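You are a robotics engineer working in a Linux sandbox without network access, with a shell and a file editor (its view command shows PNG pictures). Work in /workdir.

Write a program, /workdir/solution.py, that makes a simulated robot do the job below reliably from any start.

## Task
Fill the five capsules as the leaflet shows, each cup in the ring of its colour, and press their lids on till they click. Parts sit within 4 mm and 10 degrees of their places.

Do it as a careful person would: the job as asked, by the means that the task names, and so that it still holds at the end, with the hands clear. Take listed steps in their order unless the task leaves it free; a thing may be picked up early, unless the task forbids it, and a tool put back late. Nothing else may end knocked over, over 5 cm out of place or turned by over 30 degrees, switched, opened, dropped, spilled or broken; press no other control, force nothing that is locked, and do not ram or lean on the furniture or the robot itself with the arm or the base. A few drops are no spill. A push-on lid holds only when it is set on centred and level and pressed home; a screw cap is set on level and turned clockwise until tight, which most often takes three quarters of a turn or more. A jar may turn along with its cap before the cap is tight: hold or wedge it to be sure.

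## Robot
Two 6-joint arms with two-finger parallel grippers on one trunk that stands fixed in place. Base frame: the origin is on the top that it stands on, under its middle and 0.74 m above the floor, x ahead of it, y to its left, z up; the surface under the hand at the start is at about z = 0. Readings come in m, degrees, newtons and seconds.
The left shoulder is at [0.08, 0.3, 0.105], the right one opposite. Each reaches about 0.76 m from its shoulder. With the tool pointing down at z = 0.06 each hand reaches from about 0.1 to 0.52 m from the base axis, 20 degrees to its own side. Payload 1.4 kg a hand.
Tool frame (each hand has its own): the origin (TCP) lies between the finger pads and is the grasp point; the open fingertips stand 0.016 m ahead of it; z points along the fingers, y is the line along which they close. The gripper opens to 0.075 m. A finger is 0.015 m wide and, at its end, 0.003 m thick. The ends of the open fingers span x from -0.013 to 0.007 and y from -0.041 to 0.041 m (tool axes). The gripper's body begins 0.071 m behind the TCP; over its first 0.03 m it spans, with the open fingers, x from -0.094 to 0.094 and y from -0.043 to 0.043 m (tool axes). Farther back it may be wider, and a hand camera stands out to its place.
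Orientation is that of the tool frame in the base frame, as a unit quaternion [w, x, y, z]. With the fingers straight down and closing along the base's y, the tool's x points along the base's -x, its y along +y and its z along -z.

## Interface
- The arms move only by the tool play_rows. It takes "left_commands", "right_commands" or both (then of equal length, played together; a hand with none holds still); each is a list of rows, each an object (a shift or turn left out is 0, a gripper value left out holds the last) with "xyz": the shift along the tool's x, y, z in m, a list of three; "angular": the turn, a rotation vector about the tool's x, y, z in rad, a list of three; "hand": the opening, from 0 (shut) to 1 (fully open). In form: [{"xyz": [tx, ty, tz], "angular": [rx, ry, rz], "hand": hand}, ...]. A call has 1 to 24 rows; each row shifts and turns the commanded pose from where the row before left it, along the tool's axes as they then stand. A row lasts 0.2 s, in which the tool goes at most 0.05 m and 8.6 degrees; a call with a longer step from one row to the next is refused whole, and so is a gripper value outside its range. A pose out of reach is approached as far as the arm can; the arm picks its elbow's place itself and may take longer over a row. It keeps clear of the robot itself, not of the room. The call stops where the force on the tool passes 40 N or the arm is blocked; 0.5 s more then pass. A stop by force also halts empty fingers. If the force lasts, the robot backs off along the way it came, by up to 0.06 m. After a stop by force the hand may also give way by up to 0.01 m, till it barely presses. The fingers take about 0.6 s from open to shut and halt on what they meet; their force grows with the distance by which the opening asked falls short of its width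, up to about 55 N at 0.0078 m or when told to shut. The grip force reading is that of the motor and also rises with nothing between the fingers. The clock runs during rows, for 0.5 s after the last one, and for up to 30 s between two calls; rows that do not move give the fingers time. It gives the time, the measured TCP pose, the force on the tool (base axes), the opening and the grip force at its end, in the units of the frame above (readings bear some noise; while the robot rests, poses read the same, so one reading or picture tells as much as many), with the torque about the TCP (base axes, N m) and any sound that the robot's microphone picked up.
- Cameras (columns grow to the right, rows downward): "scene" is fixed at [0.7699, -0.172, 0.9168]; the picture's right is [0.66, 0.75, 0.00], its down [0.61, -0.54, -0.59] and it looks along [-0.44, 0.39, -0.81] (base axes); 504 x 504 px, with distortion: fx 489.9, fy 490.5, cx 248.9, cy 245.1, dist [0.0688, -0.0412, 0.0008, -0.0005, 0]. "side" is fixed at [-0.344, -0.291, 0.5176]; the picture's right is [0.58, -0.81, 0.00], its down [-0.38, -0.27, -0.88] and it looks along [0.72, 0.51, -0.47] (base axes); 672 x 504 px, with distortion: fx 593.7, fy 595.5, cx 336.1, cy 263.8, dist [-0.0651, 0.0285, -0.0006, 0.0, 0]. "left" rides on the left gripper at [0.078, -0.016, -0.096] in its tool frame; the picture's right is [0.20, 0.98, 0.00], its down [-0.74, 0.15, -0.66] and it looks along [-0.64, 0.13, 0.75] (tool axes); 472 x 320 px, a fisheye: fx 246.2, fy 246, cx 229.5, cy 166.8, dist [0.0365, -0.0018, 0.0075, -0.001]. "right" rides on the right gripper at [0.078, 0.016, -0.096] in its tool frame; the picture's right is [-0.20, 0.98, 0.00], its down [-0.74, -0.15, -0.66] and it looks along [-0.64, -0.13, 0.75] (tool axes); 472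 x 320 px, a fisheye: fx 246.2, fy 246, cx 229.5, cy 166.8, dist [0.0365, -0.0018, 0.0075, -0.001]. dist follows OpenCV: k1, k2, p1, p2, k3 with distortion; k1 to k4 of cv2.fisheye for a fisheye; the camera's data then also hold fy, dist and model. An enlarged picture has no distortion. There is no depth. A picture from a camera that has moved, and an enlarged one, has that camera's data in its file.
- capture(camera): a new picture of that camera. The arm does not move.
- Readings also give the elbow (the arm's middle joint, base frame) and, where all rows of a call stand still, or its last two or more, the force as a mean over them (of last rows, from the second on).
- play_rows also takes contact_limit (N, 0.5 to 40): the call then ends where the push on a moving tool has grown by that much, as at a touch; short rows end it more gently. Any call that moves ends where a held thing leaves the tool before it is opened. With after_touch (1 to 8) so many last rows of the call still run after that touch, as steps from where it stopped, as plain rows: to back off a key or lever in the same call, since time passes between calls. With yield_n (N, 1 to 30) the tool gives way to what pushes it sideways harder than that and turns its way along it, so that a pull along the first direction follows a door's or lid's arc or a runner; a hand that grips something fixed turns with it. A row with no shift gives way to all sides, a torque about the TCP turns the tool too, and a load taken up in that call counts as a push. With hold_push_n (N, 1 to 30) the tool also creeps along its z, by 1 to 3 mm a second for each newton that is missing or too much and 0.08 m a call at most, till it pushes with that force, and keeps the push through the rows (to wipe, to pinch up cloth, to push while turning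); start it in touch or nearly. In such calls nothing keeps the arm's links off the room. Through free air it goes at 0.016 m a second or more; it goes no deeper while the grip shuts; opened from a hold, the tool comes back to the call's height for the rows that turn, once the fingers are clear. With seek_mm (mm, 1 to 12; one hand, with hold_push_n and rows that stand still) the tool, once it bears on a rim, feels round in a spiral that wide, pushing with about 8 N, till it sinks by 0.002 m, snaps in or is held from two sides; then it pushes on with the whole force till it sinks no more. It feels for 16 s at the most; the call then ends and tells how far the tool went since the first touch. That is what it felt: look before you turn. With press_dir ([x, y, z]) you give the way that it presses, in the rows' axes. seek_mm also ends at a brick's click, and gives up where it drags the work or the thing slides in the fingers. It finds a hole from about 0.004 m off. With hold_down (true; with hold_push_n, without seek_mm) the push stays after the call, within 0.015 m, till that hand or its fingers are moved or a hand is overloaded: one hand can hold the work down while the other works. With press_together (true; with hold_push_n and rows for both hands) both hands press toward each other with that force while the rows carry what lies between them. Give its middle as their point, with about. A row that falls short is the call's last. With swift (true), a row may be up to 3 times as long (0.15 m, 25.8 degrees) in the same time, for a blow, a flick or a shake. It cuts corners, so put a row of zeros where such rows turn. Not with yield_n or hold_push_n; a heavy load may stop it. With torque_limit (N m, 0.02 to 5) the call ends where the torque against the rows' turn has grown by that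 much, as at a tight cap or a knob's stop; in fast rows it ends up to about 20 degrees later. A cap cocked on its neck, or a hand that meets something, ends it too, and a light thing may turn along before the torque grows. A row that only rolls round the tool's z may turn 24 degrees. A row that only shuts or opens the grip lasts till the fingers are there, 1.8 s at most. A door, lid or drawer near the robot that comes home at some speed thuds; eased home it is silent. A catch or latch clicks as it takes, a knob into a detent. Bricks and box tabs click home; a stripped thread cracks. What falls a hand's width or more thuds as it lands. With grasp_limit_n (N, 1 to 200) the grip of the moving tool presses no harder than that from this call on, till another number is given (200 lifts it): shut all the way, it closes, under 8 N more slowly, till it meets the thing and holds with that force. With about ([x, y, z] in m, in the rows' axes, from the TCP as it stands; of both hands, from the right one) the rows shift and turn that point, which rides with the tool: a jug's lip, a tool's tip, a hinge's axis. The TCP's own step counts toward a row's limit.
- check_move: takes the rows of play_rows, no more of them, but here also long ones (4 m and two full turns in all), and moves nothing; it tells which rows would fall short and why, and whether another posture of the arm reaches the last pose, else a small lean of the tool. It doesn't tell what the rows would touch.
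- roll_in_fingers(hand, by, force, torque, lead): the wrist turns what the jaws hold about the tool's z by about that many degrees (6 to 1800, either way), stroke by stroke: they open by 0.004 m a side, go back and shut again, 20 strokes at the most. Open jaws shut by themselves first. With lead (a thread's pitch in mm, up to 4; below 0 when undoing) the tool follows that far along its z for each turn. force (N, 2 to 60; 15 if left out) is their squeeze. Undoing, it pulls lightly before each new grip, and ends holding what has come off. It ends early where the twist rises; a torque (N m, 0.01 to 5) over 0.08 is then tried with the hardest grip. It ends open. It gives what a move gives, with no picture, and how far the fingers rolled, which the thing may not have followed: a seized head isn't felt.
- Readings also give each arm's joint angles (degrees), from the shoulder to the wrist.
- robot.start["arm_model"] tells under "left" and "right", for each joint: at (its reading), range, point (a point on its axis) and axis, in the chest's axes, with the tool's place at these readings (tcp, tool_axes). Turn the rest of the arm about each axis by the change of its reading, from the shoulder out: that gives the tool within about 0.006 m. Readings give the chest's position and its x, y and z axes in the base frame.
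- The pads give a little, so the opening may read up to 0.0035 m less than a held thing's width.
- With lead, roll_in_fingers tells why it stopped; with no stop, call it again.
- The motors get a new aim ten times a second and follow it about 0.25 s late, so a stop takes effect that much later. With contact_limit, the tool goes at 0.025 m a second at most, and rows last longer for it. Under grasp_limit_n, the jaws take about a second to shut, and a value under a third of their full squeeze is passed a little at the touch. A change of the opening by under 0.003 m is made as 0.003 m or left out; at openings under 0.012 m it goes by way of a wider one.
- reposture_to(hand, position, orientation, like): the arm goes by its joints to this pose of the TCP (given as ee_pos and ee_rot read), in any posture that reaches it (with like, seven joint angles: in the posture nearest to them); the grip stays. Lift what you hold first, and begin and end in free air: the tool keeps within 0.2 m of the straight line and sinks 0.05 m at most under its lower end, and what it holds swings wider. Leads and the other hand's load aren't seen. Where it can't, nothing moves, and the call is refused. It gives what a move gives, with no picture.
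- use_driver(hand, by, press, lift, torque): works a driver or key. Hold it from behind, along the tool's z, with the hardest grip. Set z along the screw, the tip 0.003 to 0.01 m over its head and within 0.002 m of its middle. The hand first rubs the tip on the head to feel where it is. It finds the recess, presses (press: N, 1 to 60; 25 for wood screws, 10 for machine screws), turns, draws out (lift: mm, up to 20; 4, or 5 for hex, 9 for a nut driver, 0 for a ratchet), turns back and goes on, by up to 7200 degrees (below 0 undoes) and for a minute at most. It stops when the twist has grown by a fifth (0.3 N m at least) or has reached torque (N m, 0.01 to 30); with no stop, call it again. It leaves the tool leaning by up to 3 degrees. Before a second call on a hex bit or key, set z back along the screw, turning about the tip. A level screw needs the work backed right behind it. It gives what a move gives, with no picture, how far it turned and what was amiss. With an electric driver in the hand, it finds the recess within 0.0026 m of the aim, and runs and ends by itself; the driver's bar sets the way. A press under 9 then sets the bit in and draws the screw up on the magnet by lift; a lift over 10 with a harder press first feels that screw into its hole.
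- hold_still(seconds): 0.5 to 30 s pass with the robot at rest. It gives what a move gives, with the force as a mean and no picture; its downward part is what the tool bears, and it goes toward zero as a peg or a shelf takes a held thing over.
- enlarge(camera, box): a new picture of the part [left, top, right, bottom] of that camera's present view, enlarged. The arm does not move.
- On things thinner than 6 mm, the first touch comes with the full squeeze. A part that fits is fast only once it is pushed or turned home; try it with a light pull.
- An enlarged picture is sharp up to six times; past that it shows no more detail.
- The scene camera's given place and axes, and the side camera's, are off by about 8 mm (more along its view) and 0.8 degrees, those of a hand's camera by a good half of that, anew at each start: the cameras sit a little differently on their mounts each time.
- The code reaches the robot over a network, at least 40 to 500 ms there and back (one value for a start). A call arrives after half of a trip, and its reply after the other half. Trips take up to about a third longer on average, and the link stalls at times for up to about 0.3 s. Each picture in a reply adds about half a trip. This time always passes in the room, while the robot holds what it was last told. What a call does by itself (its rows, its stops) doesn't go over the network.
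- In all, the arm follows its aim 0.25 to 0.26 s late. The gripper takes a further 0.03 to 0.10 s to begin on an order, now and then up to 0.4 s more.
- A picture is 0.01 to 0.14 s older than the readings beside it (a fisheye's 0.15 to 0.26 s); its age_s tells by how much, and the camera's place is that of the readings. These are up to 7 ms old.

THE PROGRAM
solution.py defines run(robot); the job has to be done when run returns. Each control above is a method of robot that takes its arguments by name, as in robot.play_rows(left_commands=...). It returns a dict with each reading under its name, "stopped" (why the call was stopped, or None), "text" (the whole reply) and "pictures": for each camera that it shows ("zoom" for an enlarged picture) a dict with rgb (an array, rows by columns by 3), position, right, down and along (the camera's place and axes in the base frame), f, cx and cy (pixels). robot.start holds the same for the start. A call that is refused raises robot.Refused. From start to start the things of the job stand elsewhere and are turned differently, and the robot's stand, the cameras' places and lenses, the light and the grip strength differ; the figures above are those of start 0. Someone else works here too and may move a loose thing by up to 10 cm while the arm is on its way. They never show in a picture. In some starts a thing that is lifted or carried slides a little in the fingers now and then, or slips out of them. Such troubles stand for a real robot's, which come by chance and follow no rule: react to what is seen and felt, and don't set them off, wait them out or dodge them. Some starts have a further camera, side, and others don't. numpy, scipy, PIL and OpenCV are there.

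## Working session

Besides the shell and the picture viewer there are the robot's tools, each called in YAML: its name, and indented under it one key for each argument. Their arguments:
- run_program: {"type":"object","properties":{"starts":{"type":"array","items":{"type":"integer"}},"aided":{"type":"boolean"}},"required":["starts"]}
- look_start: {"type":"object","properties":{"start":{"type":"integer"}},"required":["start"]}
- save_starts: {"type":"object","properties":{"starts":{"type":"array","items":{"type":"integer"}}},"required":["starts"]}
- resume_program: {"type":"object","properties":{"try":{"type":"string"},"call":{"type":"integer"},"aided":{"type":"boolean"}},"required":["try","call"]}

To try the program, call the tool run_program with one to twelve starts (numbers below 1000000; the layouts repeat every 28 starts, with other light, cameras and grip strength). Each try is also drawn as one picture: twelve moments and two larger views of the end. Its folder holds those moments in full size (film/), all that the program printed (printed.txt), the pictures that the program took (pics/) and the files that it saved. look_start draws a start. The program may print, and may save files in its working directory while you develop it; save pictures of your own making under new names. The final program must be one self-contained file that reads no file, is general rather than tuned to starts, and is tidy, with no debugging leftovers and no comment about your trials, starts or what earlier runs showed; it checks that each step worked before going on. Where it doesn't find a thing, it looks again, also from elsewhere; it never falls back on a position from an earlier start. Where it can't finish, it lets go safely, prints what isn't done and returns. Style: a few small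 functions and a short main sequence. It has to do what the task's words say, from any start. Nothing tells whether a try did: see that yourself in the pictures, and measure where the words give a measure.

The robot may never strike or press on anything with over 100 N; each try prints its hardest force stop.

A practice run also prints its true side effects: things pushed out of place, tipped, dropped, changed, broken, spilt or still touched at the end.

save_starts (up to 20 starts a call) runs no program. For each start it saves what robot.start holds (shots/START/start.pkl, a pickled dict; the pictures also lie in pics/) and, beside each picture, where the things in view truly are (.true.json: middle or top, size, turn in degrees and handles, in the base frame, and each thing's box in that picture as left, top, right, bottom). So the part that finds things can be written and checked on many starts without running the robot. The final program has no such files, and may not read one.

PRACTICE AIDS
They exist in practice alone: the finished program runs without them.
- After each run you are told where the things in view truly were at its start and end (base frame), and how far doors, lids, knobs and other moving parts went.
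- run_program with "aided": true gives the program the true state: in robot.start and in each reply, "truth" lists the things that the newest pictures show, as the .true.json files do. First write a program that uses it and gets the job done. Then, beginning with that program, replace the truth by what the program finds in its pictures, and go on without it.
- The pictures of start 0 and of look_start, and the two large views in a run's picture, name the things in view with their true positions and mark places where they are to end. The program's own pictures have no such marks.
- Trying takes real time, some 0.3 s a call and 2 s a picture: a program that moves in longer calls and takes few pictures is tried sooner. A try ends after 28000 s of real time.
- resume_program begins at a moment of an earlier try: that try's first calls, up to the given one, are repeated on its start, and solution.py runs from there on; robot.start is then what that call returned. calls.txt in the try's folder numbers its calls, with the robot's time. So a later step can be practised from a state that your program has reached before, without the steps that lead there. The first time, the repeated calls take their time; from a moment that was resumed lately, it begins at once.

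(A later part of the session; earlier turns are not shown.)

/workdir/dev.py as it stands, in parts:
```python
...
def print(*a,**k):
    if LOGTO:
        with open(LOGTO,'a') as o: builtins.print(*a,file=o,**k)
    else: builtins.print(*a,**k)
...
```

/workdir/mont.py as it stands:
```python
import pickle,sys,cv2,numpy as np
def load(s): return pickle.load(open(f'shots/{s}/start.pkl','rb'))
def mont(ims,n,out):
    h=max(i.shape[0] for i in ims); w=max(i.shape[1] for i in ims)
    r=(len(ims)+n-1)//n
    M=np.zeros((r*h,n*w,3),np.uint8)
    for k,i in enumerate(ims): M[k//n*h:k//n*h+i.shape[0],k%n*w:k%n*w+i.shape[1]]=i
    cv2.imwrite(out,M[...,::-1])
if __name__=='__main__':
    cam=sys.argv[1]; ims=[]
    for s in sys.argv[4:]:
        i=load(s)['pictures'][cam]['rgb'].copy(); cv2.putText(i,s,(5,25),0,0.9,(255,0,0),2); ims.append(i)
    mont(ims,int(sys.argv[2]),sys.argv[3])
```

run_program:
  starts: [81,82,83,84,85,87,88,89,90,91,92,93]

```text
start 81: the program ran to its end; ended at 1056 s after 608 calls; force stops 0; side effects: none; picture: runs/051_start81/film.png
truly, at the start (base frame, m): capsule holder middle [0.368, 0.141, 0.024], turned -135.0 degrees; green capsule cup middle [0.54, 0.367, 0.021], turned -135.0 degrees; toy duck middle [0.549, 0.269, 0.017], turned -135.0 degrees; pink capsule cup middle [0.637, 0.357, 0.021], turned -135.0 degrees; toy die middle [0.284, 0.004, 0.015], turned -135.0 degrees; blue capsule cup middle [0.583, 0.411, 0.021], turned -135.0 degrees; toy car middle [0.506, 0.226, 0.014], turned -135.0 degrees; red capsule cup middle [0.452, 0.279, 0.021], turned -135.0 degrees; star eraser middle [0.241, -0.041, 0.014], turned -135.0 degrees; yellow capsule cup middle [0.496, 0.323, 0.021], turned -135.0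 degrees; bouncy ball middle [0.593, 0.313, 0.017], turned -135.0 degrees; clear capsule lid middle [0.152, -0.128, 0.019], turned -135.0 degrees; clear capsule lid middle [0.23, 0.057, 0.019], turned -135.0 degrees; clear capsule lid middle [0.186, 0.013, 0.019], turned -135.0 degrees; clear capsule lid middle [0.142, -0.03, 0.019], turned -135.0 degrees; clear capsule lid middle [0.098, -0.074, 0.019], turned -135.0 degrees
truly, at the end (base frame, m): capsule holder middle [0.367, 0.142, 0.024], turned -135.0 degrees; green capsule cup middle [0.437, 0.167, 0.043], turned -160.0 degrees; toy duck middle [0.438, 0.165, 0.042], turned -138.0 degrees; pink capsule cup middle [0.388, 0.119, 0.043], turned -165.0 degrees; toy die middle [0.388, 0.12, 0.04], turned -133.0 degrees; blue capsule cup middle [0.341, 0.072, 0.043], turned 171.0 degrees; toy car middle [0.341, 0.072, 0.039], turned -134.0 degrees; red capsule cup middle [0.369, 0.187, 0.043], turned -157.0 degrees; star eraser middle [0.37, 0.186, 0.039], turned -135.0 degrees; yellow capsule cup middle [0.322, 0.14, 0.043], turned -152.0 degrees; bouncy ball middle [0.321, 0.14, 0.042], turned -167.0 degrees; clear capsule lid middle [0.388, 0.119, 0.065], turned -89.0 degrees; clear capsule lid middle [0.322, 0.14, 0.065], turned -109.0 degrees; clear capsule lid middle [0.369, 0.187, 0.065], turned -66.0 degrees; clear capsule lid middle [0.341, 0.072, 0.065], turned -84.0 degrees; clear capsule lid middle [0.437, 0.167, 0.065], turned -65.0 degrees
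set_cup, yellow: a part has moved
All five capsules are filled and closed.

start 82: the program ran to its end; ended at 1086 s after 688 calls; force stops 0; side effects: none; picture: runs/051_start82/film.png
truly, at the start (base frame, m): capsule holder middle [0.368, 0.141, 0.024], turned -135.0 degrees; green capsule cup middle [0.54, 0.367, 0.021], turned -135.0 degrees; toy duck middle [0.549, 0.269, 0.017], turned -135.0 degrees; pink capsule cup middle [0.637, 0.357, 0.021], turned -135.0 degrees; toy die middle [0.284, 0.004, 0.015], turned -135.0 degrees; blue capsule cup middle [0.583, 0.411, 0.021], turned -135.0 degrees; toy car middle [0.506, 0.226, 0.014], turned -135.0 degrees; red capsule cup middle [0.452, 0.279, 0.021], turned -135.0 degrees; star eraser middle [0.241, -0.041, 0.014], turned -135.0 degrees; yellow capsule cup middle [0.496, 0.323, 0.021], turned -135.0 degrees; bouncy ball middle [0.593, 0.313, 0.017], turned -135.0 degrees; clear capsule lid middle [0.152, -0.128, 0.019], turned -135.0 degrees; clear capsule lid middle [0.23, 0.057, 0.019], turned -135.0 degrees; clear capsule lid middle [0.186, 0.013, 0.019], turned -135.0 degrees; clear capsule lid middle [0.142, -0.03, 0.019], turned -135.0 degrees; clear capsule lid middle [0.098, -0.074, 0.019], turned -135.0 degrees
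truly, at the end (base frame, m): capsule holder middle [0.367, 0.142, 0.024], turned -135.0 degrees; green capsule cup middle [0.437, 0.168, 0.043], turned -157.0 degrees; toy duck middle [0.437, 0.168, 0.042], turned -135.0 degrees; pink capsule cup middle [0.388, 0.119, 0.043], turned -165.0 degrees; toy die middle [0.387, 0.12, 0.04], turned -134.0 degrees; blue capsule cup middle [0.341, 0.072, 0.043], turned 178.0 degrees; toy car middle [0.339, 0.07, 0.039], turned -135.0 degrees; red capsule cup middle [0.368, 0.188, 0.043], turned -165.0 degrees; star eraser middle [0.367, 0.188, 0.039], turned -134.0 degrees; yellow capsule cup middle [0.32, 0.141, 0.043], turned -165.0 degrees; bouncy ball middle [0.32, 0.141, 0.042], turned -166.0 degrees; clear capsule lid middle [0.388, 0.119, 0.065], turned -89.0 degrees; clear capsule lid middle [0.32, 0.141, 0.065], turned -105.0 degrees; clear capsule lid middle [0.368, 0.188, 0.065], turned -65.0 degrees; clear capsule lid middle [0.341, 0.072, 0.065], turned -83.0 degrees; clear capsule lid middle [0.437, 0.168, 0.065], turned -66.0 degrees
put_toy, red: a part has moved
All five capsules are filled and closed.

start 83: the program ran to its end; ended at 917 s after 610 calls; force stops 0; side effects: none; picture: runs/051_start83/film.png
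truly, at the start (base frame, m): capsule holder middle [0.368, 0.141, 0.024], turned -135.0 degrees; green capsule cup middle [0.54, 0.367, 0.021], turned -135.0 degrees; toy duck middle [0.549, 0.269, 0.017], turned -135.0 degrees; pink capsule cup middle [0.637, 0.357, 0.021], turned -135.0 degrees; toy die middle [0.284, 0.004, 0.015], turned -135.0 degrees; blue capsule cup middle [0.583, 0.411, 0.021], turned -135.0 degrees; toy car middle [0.506, 0.226, 0.014], turned -135.0 degrees; red capsule cup middle [0.452, 0.279, 0.021], turned -135.0 degrees; star eraser middle [0.241, -0.041, 0.014], turned -135.0 degrees; yellow capsule cup middle [0.496, 0.323, 0.021], turned -135.0 degrees; bouncy ball middle [0.593, 0.313, 0.017], turned -135.0 degrees; clear capsule lid middle [0.152, -0.128, 0.019], turned -135.0 degrees; clear capsule lid middle [0.23, 0.057, 0.019], turned -135.0 degrees; clear capsule lid middle [0.186, 0.013, 0.019], turned -135.0 degrees; clear capsule lid middle [0.142, -0.03, 0.019], turned -135.0 degrees; clear capsule lid middle [0.098, -0.074, 0.019], turned -135.0 degrees
truly, at the end (base frame, m): capsule holder middle [0.367, 0.142, 0.024], turned -135.0 degrees; green capsule cup middle [0.437, 0.167, 0.043], turned -164.0 degrees; toy duck middle [0.437, 0.166, 0.042], turned -136.0 degrees; pink capsule cup middle [0.389, 0.119, 0.043], turned -170.0 degrees; toy die middle [0.388, 0.12, 0.04], turned -134.0 degrees; blue capsule cup middle [0.342, 0.072, 0.043], turned -179.0 degrees; toy car middle [0.342, 0.07, 0.039], turned -135.0 degrees; red capsule cup middle [0.369, 0.187, 0.043], turned -163.0 degrees; star eraser middle [0.37, 0.185, 0.039], turned -134.0 degrees; yellow capsule cup middle [0.321, 0.14, 0.043],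 turned -165.0 degrees; bouncy ball middle [0.32, 0.14, 0.042], turned -172.0 degrees; clear capsule lid middle [0.389, 0.119, 0.065], turned -89.0 degrees; clear capsule lid middle [0.321, 0.14, 0.065], turned -105.0 degrees; clear capsule lid middle [0.369, 0.187, 0.065], turned -65.0 degrees; clear capsule lid middle [0.342, 0.072, 0.065], turned -83.0 degrees; clear capsule lid middle [0.437, 0.167, 0.065], turned -64.0 degrees
set_cup, blue: a part has moved
All five capsules are filled and closed.

start 84: the program ran to its end; ended at 1146 s after 630 calls; force stops 0; side effects: none; picture: runs/051_start84/film.png
truly, at the start (base frame, m): capsule holder middle [0.368, 0.142, 0.024], turned -135.0 degrees; green capsule cup middle [0.54, 0.367, 0.021], turned -135.0 degrees; toy duck middle [0.55, 0.27, 0.017], turned -135.0 degrees; pink capsule cup middle [0.638, 0.357, 0.021], turned -135.0 degrees; toy die middle [0.284, 0.004, 0.015], turned -135.0 degrees; blue capsule cup middle [0.584, 0.411, 0.021], turned -135.0 degrees; toy car middle [0.506, 0.226, 0.014], turned -135.0 degrees; red capsule cup middle [0.452, 0.28, 0.021], turned -135.0 degrees; star eraser middle [0.241, -0.041, 0.014], turned -135.0 degrees; yellow capsule cup middle [0.496, 0.323, 0.021], turned -135.0 degrees; bouncy ball middle [0.594, 0.313, 0.017], turned -135.0 degrees; clear capsule lid middle [0.152, -0.128, 0.019], turned -135.0 degrees; clear capsule lid middle [0.23, 0.058, 0.019], turned -135.0 degrees; clear capsule lid middle [0.186, 0.014, 0.019], turned -135.0 degrees; clear capsule lid middle [0.142, -0.03, 0.019], turned -135.0 degrees; clear capsule lid middle [0.098, -0.074, 0.019], turned -135.0 degrees
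truly, at the end (base frame, m): capsule holder middle [0.367, 0.142, 0.024], turned -135.0 degrees; green capsule cup middle [0.437, 0.168, 0.043], turned -162.0 degrees; toy duck middle [0.438, 0.168, 0.042], turned -136.0 degrees; pink capsule cup middle [0.389, 0.12, 0.043], turned -166.0 degrees; toy die middle [0.388, 0.121, 0.04], turned -137.0 degrees; blue capsule cup middle [0.341, 0.072, 0.043], turned 171.0 degrees; toy car middle [0.342, 0.072, 0.039], turned -132.0 degrees; red capsule cup middle [0.37, 0.187, 0.043], turned -153.0 degrees; star eraser middle [0.371, 0.187, 0.039], turned -136.0 degrees; yellow capsule cup middle [0.322, 0.141, 0.043], turned -167.0 degrees; bouncy ball middle [0.32, 0.14, 0.042], turned -166.0 degrees; clear capsule lid middle [0.389, 0.12, 0.065], turned -88.0 degrees; clear capsule lid middle [0.322, 0.141, 0.065], turned -115.0 degrees; clear capsule lid middle [0.37, 0.187, 0.065], turned -64.0 degrees; clear capsule lid middle [0.341, 0.072, 0.065], turned -84.0 degrees; clear capsule lid middle [0.437, 0.168, 0.065], turned -64.0 degrees
All five capsules are filled and closed.

start 85: the program ran to its end; ended at 1025 s after 595 calls; force stops 0; side effects: none; picture: runs/051_start85/film.png
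truly, at the start (base frame, m): capsule holder middle [0.368, 0.141, 0.024], turned -135.0 degrees; green capsule cup middle [0.54, 0.367, 0.021], turned -135.0 degrees; toy duck middle [0.549, 0.269, 0.017], turned -135.0 degrees; pink capsule cup middle [0.637, 0.357, 0.021], turned -135.0 degrees; toy die middle [0.284, 0.004, 0.015], turned -135.0 degrees; blue capsule cup middle [0.583, 0.411, 0.021], turned -135.0 degrees; toy car middle [0.506, 0.226, 0.014], turned -135.0 degrees; red capsule cup middle [0.452, 0.279, 0.021], turned -135.0 degrees; star eraser middle [0.241, -0.041, 0.014], turned -135.0 degrees; yellow capsule cup middle [0.496, 0.323, 0.021], turned -135.0 degrees; bouncy ball middle [0.593, 0.313, 0.017], turned -135.0 degrees; clear capsule lid middle [0.152, -0.128, 0.019], turned -135.0 degrees; clear capsule lid middle [0.23, 0.057, 0.019], turned -135.0 degrees; clear capsule lid middle [0.186, 0.013, 0.019], turned -135.0 degrees; clear capsule lid middle [0.142, -0.03, 0.019], turned -135.0 degrees; clear capsule lid middle [0.098, -0.074, 0.019], turned -135.0 degrees
truly, at the end (base frame, m): capsule holder middle [0.368, 0.141, 0.024], turned -135.0 degrees; green capsule cup middle [0.438, 0.168, 0.043], turned -167.0 degrees; toy duck middle [0.439, 0.168, 0.042], turned -134.0 degrees; pink capsule cup middle [0.389, 0.119, 0.043], turned -164.0 degrees; toy die middle [0.388, 0.12, 0.04], turned -133.0 degrees; blue capsule cup middle [0.342, 0.072, 0.043], turned 173.0 degrees; toy car middle [0.343, 0.071, 0.039], turned -134.0 degrees; red capsule cup middle [0.37, 0.187, 0.043], turned -153.0 degrees; star eraser middle [0.371, 0.187, 0.039], turned -135.0 degrees; yellow capsule cup middle [0.321, 0.139, 0.043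], turned -171.0 degrees; bouncy ball middle [0.321, 0.138, 0.042], turned -166.0 degrees; clear capsule lid middle [0.389, 0.119, 0.065], turned -85.0 degrees; clear capsule lid middle [0.321, 0.139, 0.065], turned -104.0 degrees; clear capsule lid middle [0.37, 0.187, 0.065], turned -63.0 degrees; clear capsule lid middle [0.342, 0.072, 0.065], turned -83.0 degrees; clear capsule lid middle [0.438, 0.168, 0.065], turned -63.0 degrees
All five capsules are filled and closed.

start 87: the program ran to its end; ended at 979 s after 588 calls; force stops 0; side effects: none; picture: runs/051_start87/film.png
truly, at the start (base frame, m): capsule holder middle [0.368, 0.141, 0.024], turned -135.0 degrees; green capsule cup middle [0.54, 0.367, 0.021], turned -135.0 degrees; toy duck middle [0.549, 0.269, 0.017], turned -135.0 degrees; pink capsule cup middle [0.637, 0.357, 0.021], turned -135.0 degrees; toy die middle [0.284, 0.004, 0.015], turned -135.0 degrees; blue capsule cup middle [0.583, 0.411, 0.021], turned -135.0 degrees; toy car middle [0.506, 0.226, 0.014], turned -135.0 degrees; red capsule cup middle [0.452, 0.279, 0.021], turned -135.0 degrees; star eraser middle [0.241, -0.041, 0.014], turned -135.0 degrees; yellow capsule cup middle [0.496, 0.323, 0.021], turned -135.0 degrees; bouncy ball middle [0.593, 0.313, 0.017], turned -135.0 degrees; clear capsule lid middle [0.152, -0.128, 0.019], turned -135.0 degrees; clear capsule lid middle [0.23, 0.057, 0.019], turned -135.0 degrees; clear capsule lid middle [0.186, 0.013, 0.019], turned -135.0 degrees; clear capsule lid middle [0.142, -0.03, 0.019], turned -135.0 degrees; clear capsule lid middle [0.098, -0.074, 0.019], turned -135.0 degrees
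truly, at the end (base frame, m): capsule holder middle [0.367, 0.142, 0.024], turned -135.0 degrees; green capsule cup middle [0.437, 0.167, 0.043], turned -161.0 degrees; toy duck middle [0.437, 0.167, 0.042], turned -138.0 degrees; pink capsule cup middle [0.389, 0.12, 0.043], turned -166.0 degrees; toy die middle [0.388, 0.122, 0.04], turned -135.0 degrees; blue capsule cup middle [0.341, 0.071, 0.043], turned 175.0 degrees; toy car middle [0.341, 0.07, 0.039], turned -133.0 degrees; red capsule cup middle [0.369, 0.187, 0.043], turned -163.0 degrees; star eraser middle [0.367, 0.187, 0.039], turned -137.0 degrees; yellow capsule cup middle [0.321, 0.14, 0.043], turned -166.0 degrees; bouncy ball middle [0.321, 0.14, 0.042], turned -170.0 degrees; clear capsule lid middle [0.389, 0.12, 0.065], turned -86.0 degrees; clear capsule lid middle [0.321, 0.14, 0.065], turned -106.0 degrees; clear capsule lid middle [0.369, 0.187, 0.065], turned -66.0 degrees; clear capsule lid middle [0.341, 0.071, 0.065], turned -85.0 degrees; clear capsule lid middle [0.437, 0.167, 0.065], turned -65.0 degrees
All five capsules are filled and closed.

start 88: the program ran to its end; ended at 932 s after 591 calls; force stops 0; side effects: none; picture: runs/051_start88/film.png
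truly, at the start (base frame, m): capsule holder middle [0.368, 0.141, 0.024], turned -135.0 degrees; green capsule cup middle [0.54, 0.367, 0.021], turned -135.0 degrees; toy duck middle [0.549, 0.269, 0.017], turned -135.0 degrees; pink capsule cup middle [0.637, 0.357, 0.021], turned -135.0 degrees; toy die middle [0.284, 0.004, 0.015], turned -135.0 degrees; blue capsule cup middle [0.583, 0.411, 0.021], turned -135.0 degrees; toy car middle [0.506, 0.226, 0.014], turned -135.0 degrees; red capsule cup middle [0.452, 0.279, 0.021], turned -135.0 degrees; star eraser middle [0.241, -0.041, 0.014], turned -135.0 degrees; yellow capsule cup middle [0.496, 0.323, 0.021], turned -135.0 degrees; bouncy ball middle [0.593, 0.313, 0.017], turned -135.0 degrees; clear capsule lid middle [0.152, -0.128, 0.019], turned -135.0 degrees; clear capsule lid middle [0.23, 0.057, 0.019], turned -135.0 degrees; clear capsule lid middle [0.186, 0.013, 0.019], turned -135.0 degrees; clear capsule lid middle [0.142, -0.03, 0.019], turned -135.0 degrees; clear capsule lid middle [0.098, -0.074, 0.019], turned -135.0 degrees
truly, at the end (base frame, m): capsule holder middle [0.367, 0.142, 0.024], turned -135.0 degrees; green capsule cup middle [0.437, 0.168, 0.043], turned -160.0 degrees; toy duck middle [0.438, 0.166, 0.042], turned -135.0 degrees; pink capsule cup middle [0.389, 0.119, 0.043], turned -168.0 degrees; toy die middle [0.388, 0.12, 0.04], turned -134.0 degrees; blue capsule cup middle [0.341, 0.072, 0.043], turned 172.0 degrees; toy car middle [0.341, 0.071, 0.039], turned -135.0 degrees; red capsule cup middle [0.369, 0.187, 0.043], turned -163.0 degrees; star eraser middle [0.369, 0.186, 0.039], turned -135.0 degrees; yellow capsule cup middle [0.321, 0.14, 0.043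], turned -176.0 degrees; bouncy ball middle [0.322, 0.139, 0.042], turned -166.0 degrees; clear capsule lid middle [0.389, 0.119, 0.065], turned -88.0 degrees; clear capsule lid middle [0.321, 0.14, 0.065], turned -108.0 degrees; clear capsule lid middle [0.369, 0.187, 0.065], turned -66.0 degrees; clear capsule lid middle [0.341, 0.072, 0.065], turned -84.0 degrees; clear capsule lid middle [0.437, 0.168, 0.065], turned -64.0 degrees
set_cup, yellow: a part has moved
All five capsules are filled and closed.

start 89: the program ran to its end; ended at 978 s after 665 calls; force stops 0; side effects: none; picture: runs/051_start89/film.png
truly, at the start (base frame, m): capsule holder middle [0.368, 0.141, 0.024], turned -135.0 degrees; green capsule cup middle [0.54, 0.367, 0.021], turned -135.0 degrees; toy duck middle [0.549, 0.269, 0.017], turned -135.0 degrees; pink capsule cup middle [0.637, 0.357, 0.021], turned -135.0 degrees; toy die middle [0.284, 0.004, 0.015], turned -135.0 degrees; blue capsule cup middle [0.583, 0.411, 0.021], turned -135.0 degrees; toy car middle [0.506, 0.226, 0.014], turned -135.0 degrees; red capsule cup middle [0.452, 0.279, 0.021], turned -135.0 degrees; star eraser middle [0.241, -0.041, 0.014], turned -135.0 degrees; yellow capsule cup middle [0.496, 0.323, 0.021], turned -135.0 degrees; bouncy ball middle [0.593, 0.313, 0.017], turned -135.0 degrees; clear capsule lid middle [0.152, -0.128, 0.019], turned -135.0 degrees; clear capsule lid middle [0.23, 0.057, 0.019], turned -135.0 degrees; clear capsule lid middle [0.186, 0.013, 0.019], turned -135.0 degrees; clear capsule lid middle [0.142, -0.03, 0.019], turned -135.0 degrees; clear capsule lid middle [0.098, -0.074, 0.019], turned -135.0 degrees
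truly, at the end (base frame, m): capsule holder middle [0.367, 0.142, 0.024], turned -135.0 degrees; green capsule cup middle [0.437, 0.166, 0.043], turned -162.0 degrees; toy duck middle [0.437, 0.165, 0.042], turned -141.0 degrees; pink capsule cup middle [0.389, 0.12, 0.043], turned -165.0 degrees; toy die middle [0.386, 0.121, 0.04], turned -131.0 degrees; blue capsule cup middle [0.341, 0.071, 0.043], turned 169.0 degrees; toy car middle [0.341, 0.07, 0.039], turned -135.0 degrees; red capsule cup middle [0.369, 0.187, 0.043], turned -156.0 degrees; star eraser middle [0.371, 0.187, 0.039], turned -136.0 degrees; yellow capsule cup middle [0.321, 0.139, 0.043], turned -166.0 degrees; bouncy ball middle [0.321, 0.139, 0.042], turned -162.0 degrees; clear capsule lid middle [0.389, 0.12, 0.065], turned -87.0 degrees; clear capsule lid middle [0.321, 0.139, 0.065], turned -107.0 degrees; clear capsule lid middle [0.369, 0.187, 0.065], turned -66.0 degrees; clear capsule lid middle [0.341, 0.071, 0.065], turned -84.0 degrees; clear capsule lid middle [0.437, 0.166, 0.065], turned -64.0 degrees
All five capsules are filled and closed.

start 90: the program ran to its end; ended at 1066 s after 573 calls; force stops 0; side effects: none; picture: runs/051_start90/film.png
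truly, at the start (base frame, m): capsule holder middle [0.368, 0.141, 0.024], turned -135.0 degrees; green capsule cup middle [0.54, 0.367, 0.021], turned -135.0 degrees; toy duck middle [0.549, 0.269, 0.017], turned -135.0 degrees; pink capsule cup middle [0.637, 0.357, 0.021], turned -135.0 degrees; toy die middle [0.284, 0.004, 0.015], turned -135.0 degrees; blue capsule cup middle [0.583, 0.411, 0.021], turned -135.0 degrees; toy car middle [0.506, 0.226, 0.014], turned -135.0 degrees; red capsule cup middle [0.452, 0.279, 0.021], turned -135.0 degrees; star eraser middle [0.241, -0.041, 0.014], turned -135.0 degrees; yellow capsule cup middle [0.496, 0.323, 0.021], turned -135.0 degrees; bouncy ball middle [0.593, 0.313, 0.017], turned -135.0 degrees; clear capsule lid middle [0.152, -0.128, 0.019], turned -135.0 degrees; clear capsule lid middle [0.23, 0.057, 0.019], turned -135.0 degrees; clear capsule lid middle [0.186, 0.013, 0.019], turned -135.0 degrees; clear capsule lid middle [0.142, -0.03, 0.019], turned -135.0 degrees; clear capsule lid middle [0.098, -0.074, 0.019], turned -135.0 degrees
truly, at the end (base frame, m): capsule holder middle [0.367, 0.142, 0.024], turned -135.0 degrees; green capsule cup middle [0.437, 0.168, 0.043], turned -157.0 degrees; toy duck middle [0.438, 0.167, 0.042], turned -137.0 degrees; pink capsule cup middle [0.389, 0.12, 0.043], turned -168.0 degrees; toy die middle [0.388, 0.121, 0.04], turned -134.0 degrees; blue capsule cup middle [0.34, 0.072, 0.043], turned 165.0 degrees; toy car middle [0.341, 0.071, 0.039], turned -135.0 degrees; red capsule cup middle [0.369, 0.187, 0.043], turned -156.0 degrees; star eraser middle [0.369, 0.187, 0.039], turned -135.0 degrees; yellow capsule cup middle [0.321, 0.139, 0.043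], turned -155.0 degrees; bouncy ball middle [0.32, 0.139, 0.042], turned -174.0 degrees; clear capsule lid middle [0.389, 0.12, 0.065], turned -91.0 degrees; clear capsule lid middle [0.321, 0.139, 0.065], turned -117.0 degrees; clear capsule lid middle [0.369, 0.187, 0.065], turned -70.0 degrees; clear capsule lid middle [0.34, 0.072, 0.065], turned -89.0 degrees; clear capsule lid middle [0.437, 0.168, 0.065], turned -68.0 degrees
set_cup, yellow: a part has moved
All five capsules are filled and closed.

start 91: the program ran to its end; ended at 1029 s after 590 calls; force stops 0; side effects: none; picture: runs/051_start91/film.png
truly, at the start (base frame, m): capsule holder middle [0.368, 0.141, 0.024], turned -135.0 degrees; green capsule cup middle [0.54, 0.367, 0.021], turned -135.0 degrees; toy duck middle [0.549, 0.269, 0.017], turned -135.0 degrees; pink capsule cup middle [0.637, 0.357, 0.021], turned -135.0 degrees; toy die middle [0.284, 0.004, 0.015], turned -135.0 degrees; blue capsule cup middle [0.583, 0.411, 0.021], turned -135.0 degrees; toy car middle [0.506, 0.226, 0.014], turned -135.0 degrees; red capsule cup middle [0.452, 0.279, 0.021], turned -135.0 degrees; star eraser middle [0.241, -0.041, 0.014], turned -135.0 degrees; yellow capsule cup middle [0.496, 0.323, 0.021], turned -135.0 degrees; bouncy ball middle [0.593, 0.313, 0.017], turned -135.0 degrees; clear capsule lid middle [0.152, -0.128, 0.019], turned -135.0 degrees; clear capsule lid middle [0.23, 0.057, 0.019], turned -135.0 degrees; clear capsule lid middle [0.186, 0.013, 0.019], turned -135.0 degrees; clear capsule lid middle [0.142, -0.03, 0.019], turned -135.0 degrees; clear capsule lid middle [0.098, -0.074, 0.019], turned -135.0 degrees
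truly, at the end (base frame, m): capsule holder middle [0.368, 0.142, 0.024], turned -135.0 degrees; green capsule cup middle [0.437, 0.167, 0.043], turned -155.0 degrees; toy duck middle [0.437, 0.165, 0.042], turned -136.0 degrees; pink capsule cup middle [0.389, 0.12, 0.043], turned -164.0 degrees; toy die middle [0.389, 0.12, 0.04], turned -137.0 degrees; blue capsule cup middle [0.341, 0.072, 0.043], turned 167.0 degrees; toy car middle [0.341, 0.07, 0.039], turned -134.0 degrees; red capsule cup middle [0.369, 0.187, 0.043], turned -163.0 degrees; star eraser middle [0.369, 0.186, 0.039], turned -136.0 degrees; yellow capsule cup middle [0.322, 0.14, 0.043], turned -173.0 degrees; bouncy ball middle [0.322, 0.14, 0.042], turned -170.0 degrees; clear capsule lid middle [0.389, 0.12, 0.065], turned -88.0 degrees; clear capsule lid middle [0.322, 0.14, 0.065], turned -108.0 degrees; clear capsule lid middle [0.369, 0.187, 0.065], turned -66.0 degrees; clear capsule lid middle [0.341, 0.072, 0.065], turned -86.0 degrees; clear capsule lid middle [0.437, 0.167, 0.065], turned -65.0 degrees
All five capsules are filled and closed.

start 92: the program ran to its end; ended at 1090 s after 600 calls; force stops 0; side effects: none; picture: runs/051_start92/film.png
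truly, at the start (base frame, m): capsule holder middle [0.368, 0.141, 0.024], turned -135.0 degrees; green capsule cup middle [0.54, 0.367, 0.021], turned -135.0 degrees; toy duck middle [0.549, 0.269, 0.017], turned -135.0 degrees; pink capsule cup middle [0.637, 0.357, 0.021], turned -135.0 degrees; toy die middle [0.284, 0.004, 0.015], turned -135.0 degrees; blue capsule cup middle [0.583, 0.411, 0.021], turned -135.0 degrees; toy car middle [0.506, 0.226, 0.014], turned -135.0 degrees; red capsule cup middle [0.452, 0.279, 0.021], turned -135.0 degrees; star eraser middle [0.241, -0.041, 0.014], turned -135.0 degrees; yellow capsule cup middle [0.496, 0.323, 0.021], turned -135.0 degrees; bouncy ball middle [0.593, 0.313, 0.017], turned -135.0 degrees; clear capsule lid middle [0.152, -0.128, 0.019], turned -135.0 degrees; clear capsule lid middle [0.23, 0.057, 0.019], turned -135.0 degrees; clear capsule lid middle [0.186, 0.013, 0.019], turned -135.0 degrees; clear capsule lid middle [0.142, -0.03, 0.019], turned -135.0 degrees; clear capsule lid middle [0.098, -0.074, 0.019], turned -135.0 degrees
truly, at the end (base frame, m): capsule holder middle [0.367, 0.142, 0.024], turned -135.0 degrees; green capsule cup middle [0.437, 0.168, 0.043], turned -170.0 degrees; toy duck middle [0.437, 0.167, 0.042], turned -135.0 degrees; pink capsule cup middle [0.389, 0.12, 0.043], turned -129.0 degrees; toy die middle [0.387, 0.12, 0.04], turned -138.0 degrees; blue capsule cup middle [0.341, 0.072, 0.043], turned 170.0 degrees; toy car middle [0.341, 0.072, 0.039], turned -135.0 degrees; red capsule cup middle [0.369, 0.187, 0.043], turned -156.0 degrees; star eraser middle [0.37, 0.186, 0.039], turned -135.0 degrees; yellow capsule cup middle [0.321, 0.14, 0.043],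 turned -167.0 degrees; bouncy ball middle [0.321, 0.14, 0.042], turned -169.0 degrees; clear capsule lid middle [0.389, 0.12, 0.065], turned -88.0 degrees; clear capsule lid middle [0.321, 0.14, 0.065], turned -107.0 degrees; clear capsule lid middle [0.369, 0.187, 0.065], turned -67.0 degrees; clear capsule lid middle [0.341, 0.072, 0.065], turned -86.0 degrees; clear capsule lid middle [0.437, 0.168, 0.065], turned -64.0 degrees
set_cup, pink: a part has moved
All five capsules are filled and closed.

start 93: the program ran to its end; ended at 1263 s after 661 calls; force stops 0; side effects: none; picture: runs/051_start93/film.png
truly, at the start (base frame, m): capsule holder middle [0.368, 0.141, 0.024], turned -135.0 degrees; green capsule cup middle [0.54, 0.367, 0.021], turned -135.0 degrees; toy duck middle [0.549, 0.269, 0.017], turned -135.0 degrees; pink capsule cup middle [0.637, 0.357, 0.021], turned -135.0 degrees; toy die middle [0.284, 0.004, 0.015], turned -135.0 degrees; blue capsule cup middle [0.583, 0.411, 0.021], turned -135.0 degrees; toy car middle [0.506, 0.226, 0.014], turned -135.0 degrees; red capsule cup middle [0.452, 0.279, 0.021], turned -135.0 degrees; star eraser middle [0.241, -0.041, 0.014], turned -135.0 degrees; yellow capsule cup middle [0.496, 0.323, 0.021], turned -135.0 degrees; bouncy ball middle [0.593, 0.313, 0.017], turned -135.0 degrees; clear capsule lid middle [0.152, -0.128, 0.019], turned -135.0 degrees; clear capsule lid middle [0.23, 0.057, 0.019], turned -135.0 degrees; clear capsule lid middle [0.186, 0.013, 0.019], turned -135.0 degrees; clear capsule lid middle [0.142, -0.03, 0.019], turned -135.0 degrees; clear capsule lid middle [0.098, -0.074, 0.019], turned -135.0 degrees
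truly, at the end (base frame, m): capsule holder middle [0.367, 0.142, 0.024], turned -135.0 degrees; green capsule cup middle [0.438, 0.168, 0.043], turned -159.0 degrees; toy duck middle [0.437, 0.167, 0.042], turned -134.0 degrees; pink capsule cup middle [0.389, 0.12, 0.043], turned -165.0 degrees; toy die middle [0.389, 0.12, 0.04], turned -135.0 degrees; blue capsule cup middle [0.342, 0.072, 0.043], turned 178.0 degrees; toy car middle [0.343, 0.071, 0.039], turned -136.0 degrees; red capsule cup middle [0.369, 0.187, 0.043], turned -165.0 degrees; star eraser middle [0.37, 0.186, 0.039], turned -134.0 degrees; yellow capsule cup middle [0.321, 0.14, 0.043], turned -165.0 degrees; bouncy ball middle [0.321, 0.14, 0.042], turned -165.0 degrees; clear capsule lid middle [0.389, 0.12, 0.065], turned -91.0 degrees; clear capsule lid middle [0.321, 0.14, 0.065], turned -108.0 degrees; clear capsule lid middle [0.369, 0.187, 0.065], turned -68.0 degrees; clear capsule lid middle [0.342, 0.072, 0.065], turned -88.0 degrees; clear capsule lid middle [0.438, 0.168, 0.065], turned -65.0 degrees
set_cup, yellow: a part has moved
All five capsules are filled and closed.
```

```bash
cd /workdir && export OMP_NUM_THREADS=1; cmp solution.py old/final_051.py && echo same; cat > t46.py <<'E'
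import cv2,glob,os,json,numpy as np
from mont import mont
# per try: the hand-camera positions, in short, to find the repeated approaches
for d in sorted(glob.glob('runs/051_*')):
    out=[];last=None
    for f in sorted(glob.glob(d+'/pics/*_zoom.json')):
        j=json.load(open(f));p=np.array(j['position']);n=int(os.path.basename(f)[:3])
        if n>70 and (last is None or np.linalg.norm((p-last)[:2])>.035): out.append('%d:%d,%d'%(n,p[0]*100,p[1]*100))
        last=p
    if d[-2:] in('81','82','83','89','92','93'): print(d[-2:],' '.join(out),'\n')
E
python t46.py
```

```text
same
81 71:33,18 95:51,33 124:27,16 144:47,36 160:24,12 179:35,25 192:26,20 210:39,30 222:37,26 232:22,17 249:47,17 263:37,7 282:37,16 286:18,6 303:29,18 324:33,12 328:44,13 355:27,-2 372:28,8 377:16,4 389:29,27 404:32,18 408:47,29 430:21,18 456:27,14 460:7,1 473:33,18 505:10,-4 514:29,14 542:11,6 552:24,11 587:16,10 596:26,20 627:15,12 639:22,17 

82 82:33,17 101:51,33 131:27,14 152:46,37 171:23,10 187:34,26 201:26,19 221:39,31 234:22,16 253:47,17 282:36,6 301:38,15 305:17,4 315:28,17 342:33,11 346:43,12 377:26,-3 393:28,6 397:15,2 407:18,7 419:25,21 443:31,17 447:47,29 475:20,17 498:26,13 502:5,0 519:32,17 563:8,-5 576:28,13 609:10,4 622:24,10 658:14,9 672:26,19 711:15,11 721:21,16 

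83 78:34,18 104:51,32 121:27,16 142:47,36 154:44,31 168:25,11 189:35,25 202:27,20 220:39,30 238:23,17 259:47,17 277:36,7 296:38,17 300:19,7 315:29,18 331:33,12 335:43,13 353:27,-1 369:29,9 373:18,4 384:30,28 414:32,18 418:47,28 434:21,18 455:27,14 459:8,2 469:34,18 497:11,-3 508:29,15 542:13,6 552:25,12 585:17,11 596:27,20 627:17,13 636:23,17 

89 76:33,18 97:50,33 110:27,16 131:47,35 146:24,12 173:35,24 187:27,20 204:39,30 216:22,17 232:47,17 263:37,7 297:37,16 302:19,7 316:30,18 335:33,13 367:44,13 380:27,-2 404:29,8 415:17,5 432:30,27 451:32,18 455:47,29 475:21,18 502:27,14 506:7,2 515:34,18 554:11,-3 571:29,15 605:12,6 616:25,11 644:17,11 654:26,20 682:16,13 694:22,17 

92 73:33,18 91:51,34 105:48,40 117:27,16 139:46,37 159:24,12 177:34,26 189:26,20 210:39,31 222:22,17 239:46,18 256:36,7 277:37,17 281:19,6 311:29,18 329:33,13 333:43,13 344:26,-1 360:29,9 364:17,4 374:30,27 389:32,18 394:47,29 419:21,18 442:27,15 446:7,2 456:33,18 497:10,-3 509:29,15 541:12,6 550:25,12 577:16,11 590:26,20 617:16,13 630:22,18 

93 79:33,18 103:51,32 117:27,16 144:46,37 156:24,13 174:36,24 187:27,20 204:39,29 215:45,31 227:22,18 247:48,17 277:38,7 287:48,19 317:38,8 335:37,17 339:19,7 350:30,18 373:33,13 377:44,13 389:28,-1 412:29,9 434:17,5 445:29,27 460:32,18 464:47,29 481:21,19 504:27,15 508:8,3 520:34,18 553:10,-3 563:29,15 590:12,7 599:25,12 640:16,12 650:27,20 683:16,14 693:23,18 
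```

```bash
cd /workdir && export OMP_NUM_THREADS=1; cat > t47.py <<'E'
import cv2,glob,os,json,numpy as np,sys
from mont import mont
def row(s,a,b,k=8,sz=170):
    fs=[f for f in sorted(glob.glob(f'runs/051_start{s}/pics/*_zoom.png')) if a<=int(os.path.basename(f)[:3])<=b][:k];r=[]
    for f in fs:
        I=cv2.resize(cv2.imread(f)[...,::-1],(sz,sz),interpolation=cv2.INTER_AREA).copy();cv2.putText(I,'%d:'%s+os.path.basename(f)[:3],(3,16),0,0.5,(255,255,0),2);r.append(I)
    return (r+[r[0]*0]*k)[:k]
ims=[]
for a in sys.argv[2:]: ims+=row(*map(int,a.split(':')))
mont(ims,8,sys.argv[1])
E
python t47.py v/a.png 81:208:232 88:195:230 90:190:230 93:202:228 83:140:170 92:88:118 82:395:425; python t47.py v/b.png 93:262:300 93:287:336 89:232:300 89:335:368 82:253:302 82:520:580
```

```text
(no output)
```

View /workdir/v/a.png

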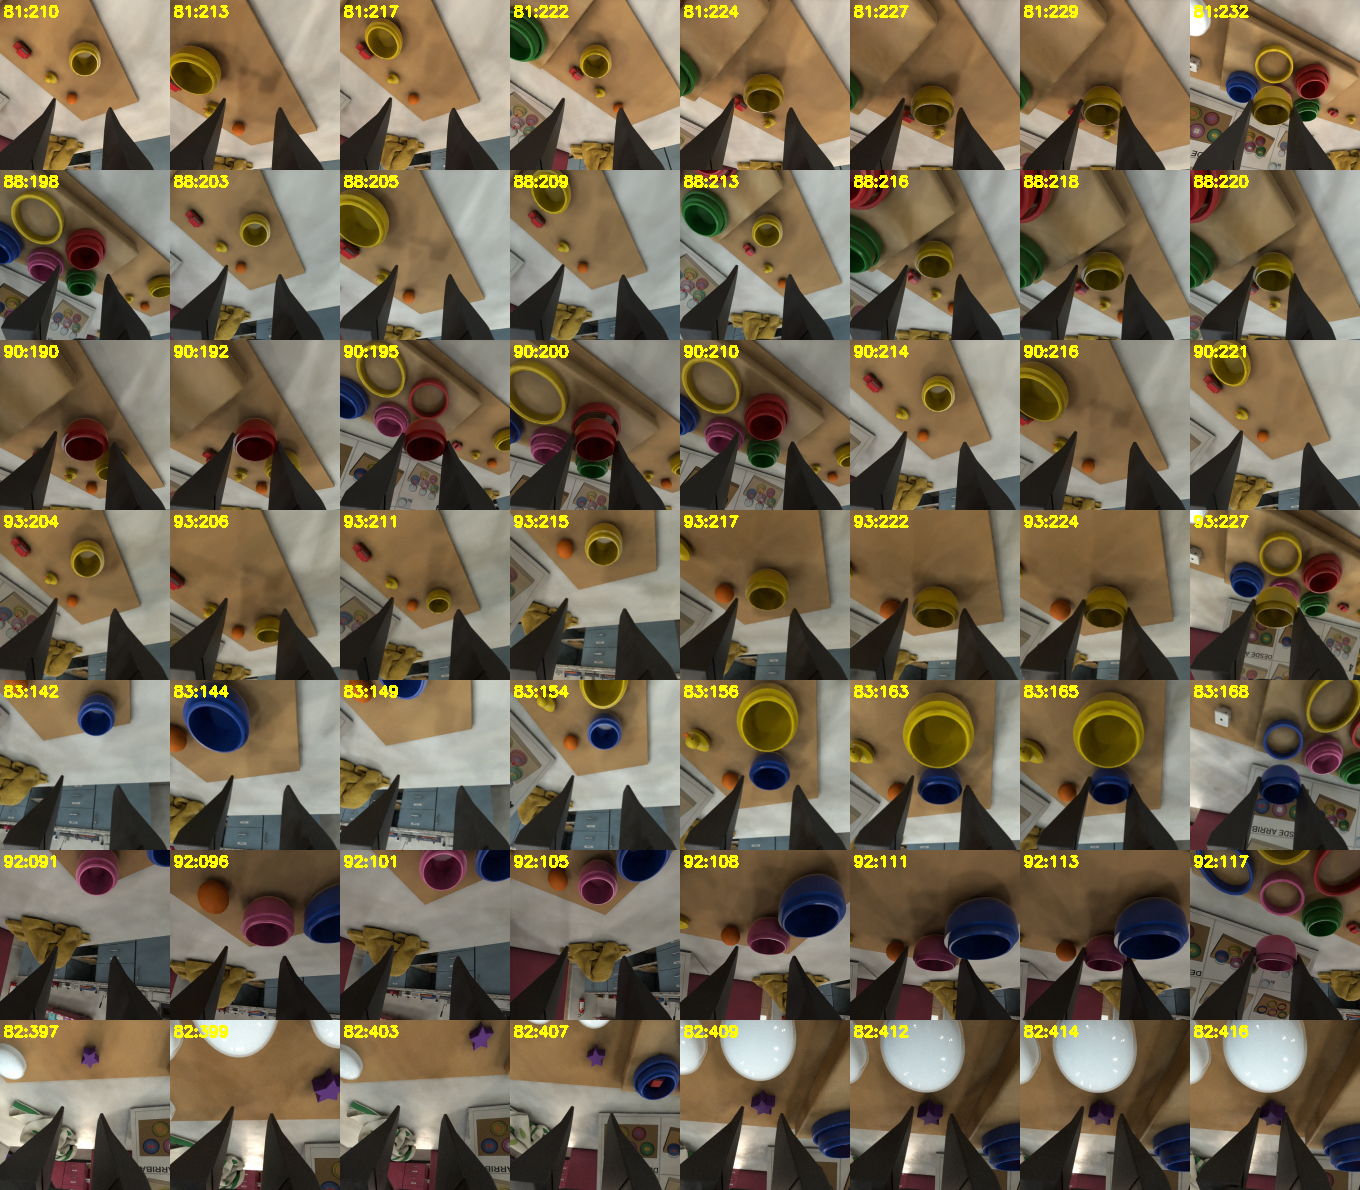

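View /workdir/v/b.png

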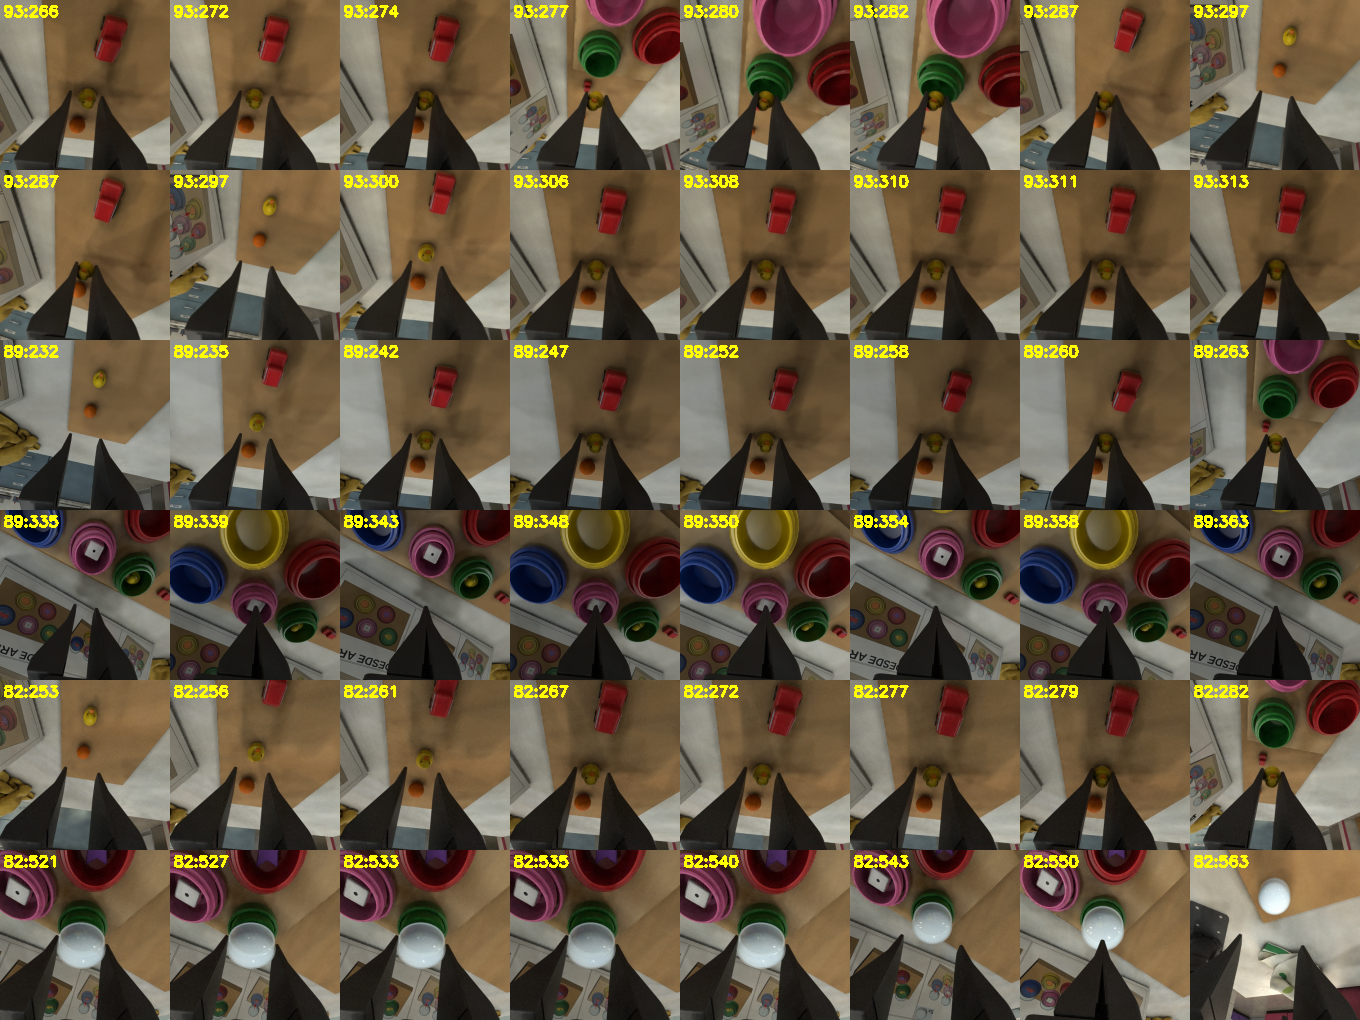

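```bash
cd /workdir && cmp solution.py old/final_051.py && echo identical && python3 -c "import ast;ast.parse(open('solution.py').read());print('parses')" && wc -l solution.py && grep -nE "open\(|pickle|imwrite|imread|truth" solution.py || true
```

```text
identical
parses
1329 solution.py
```

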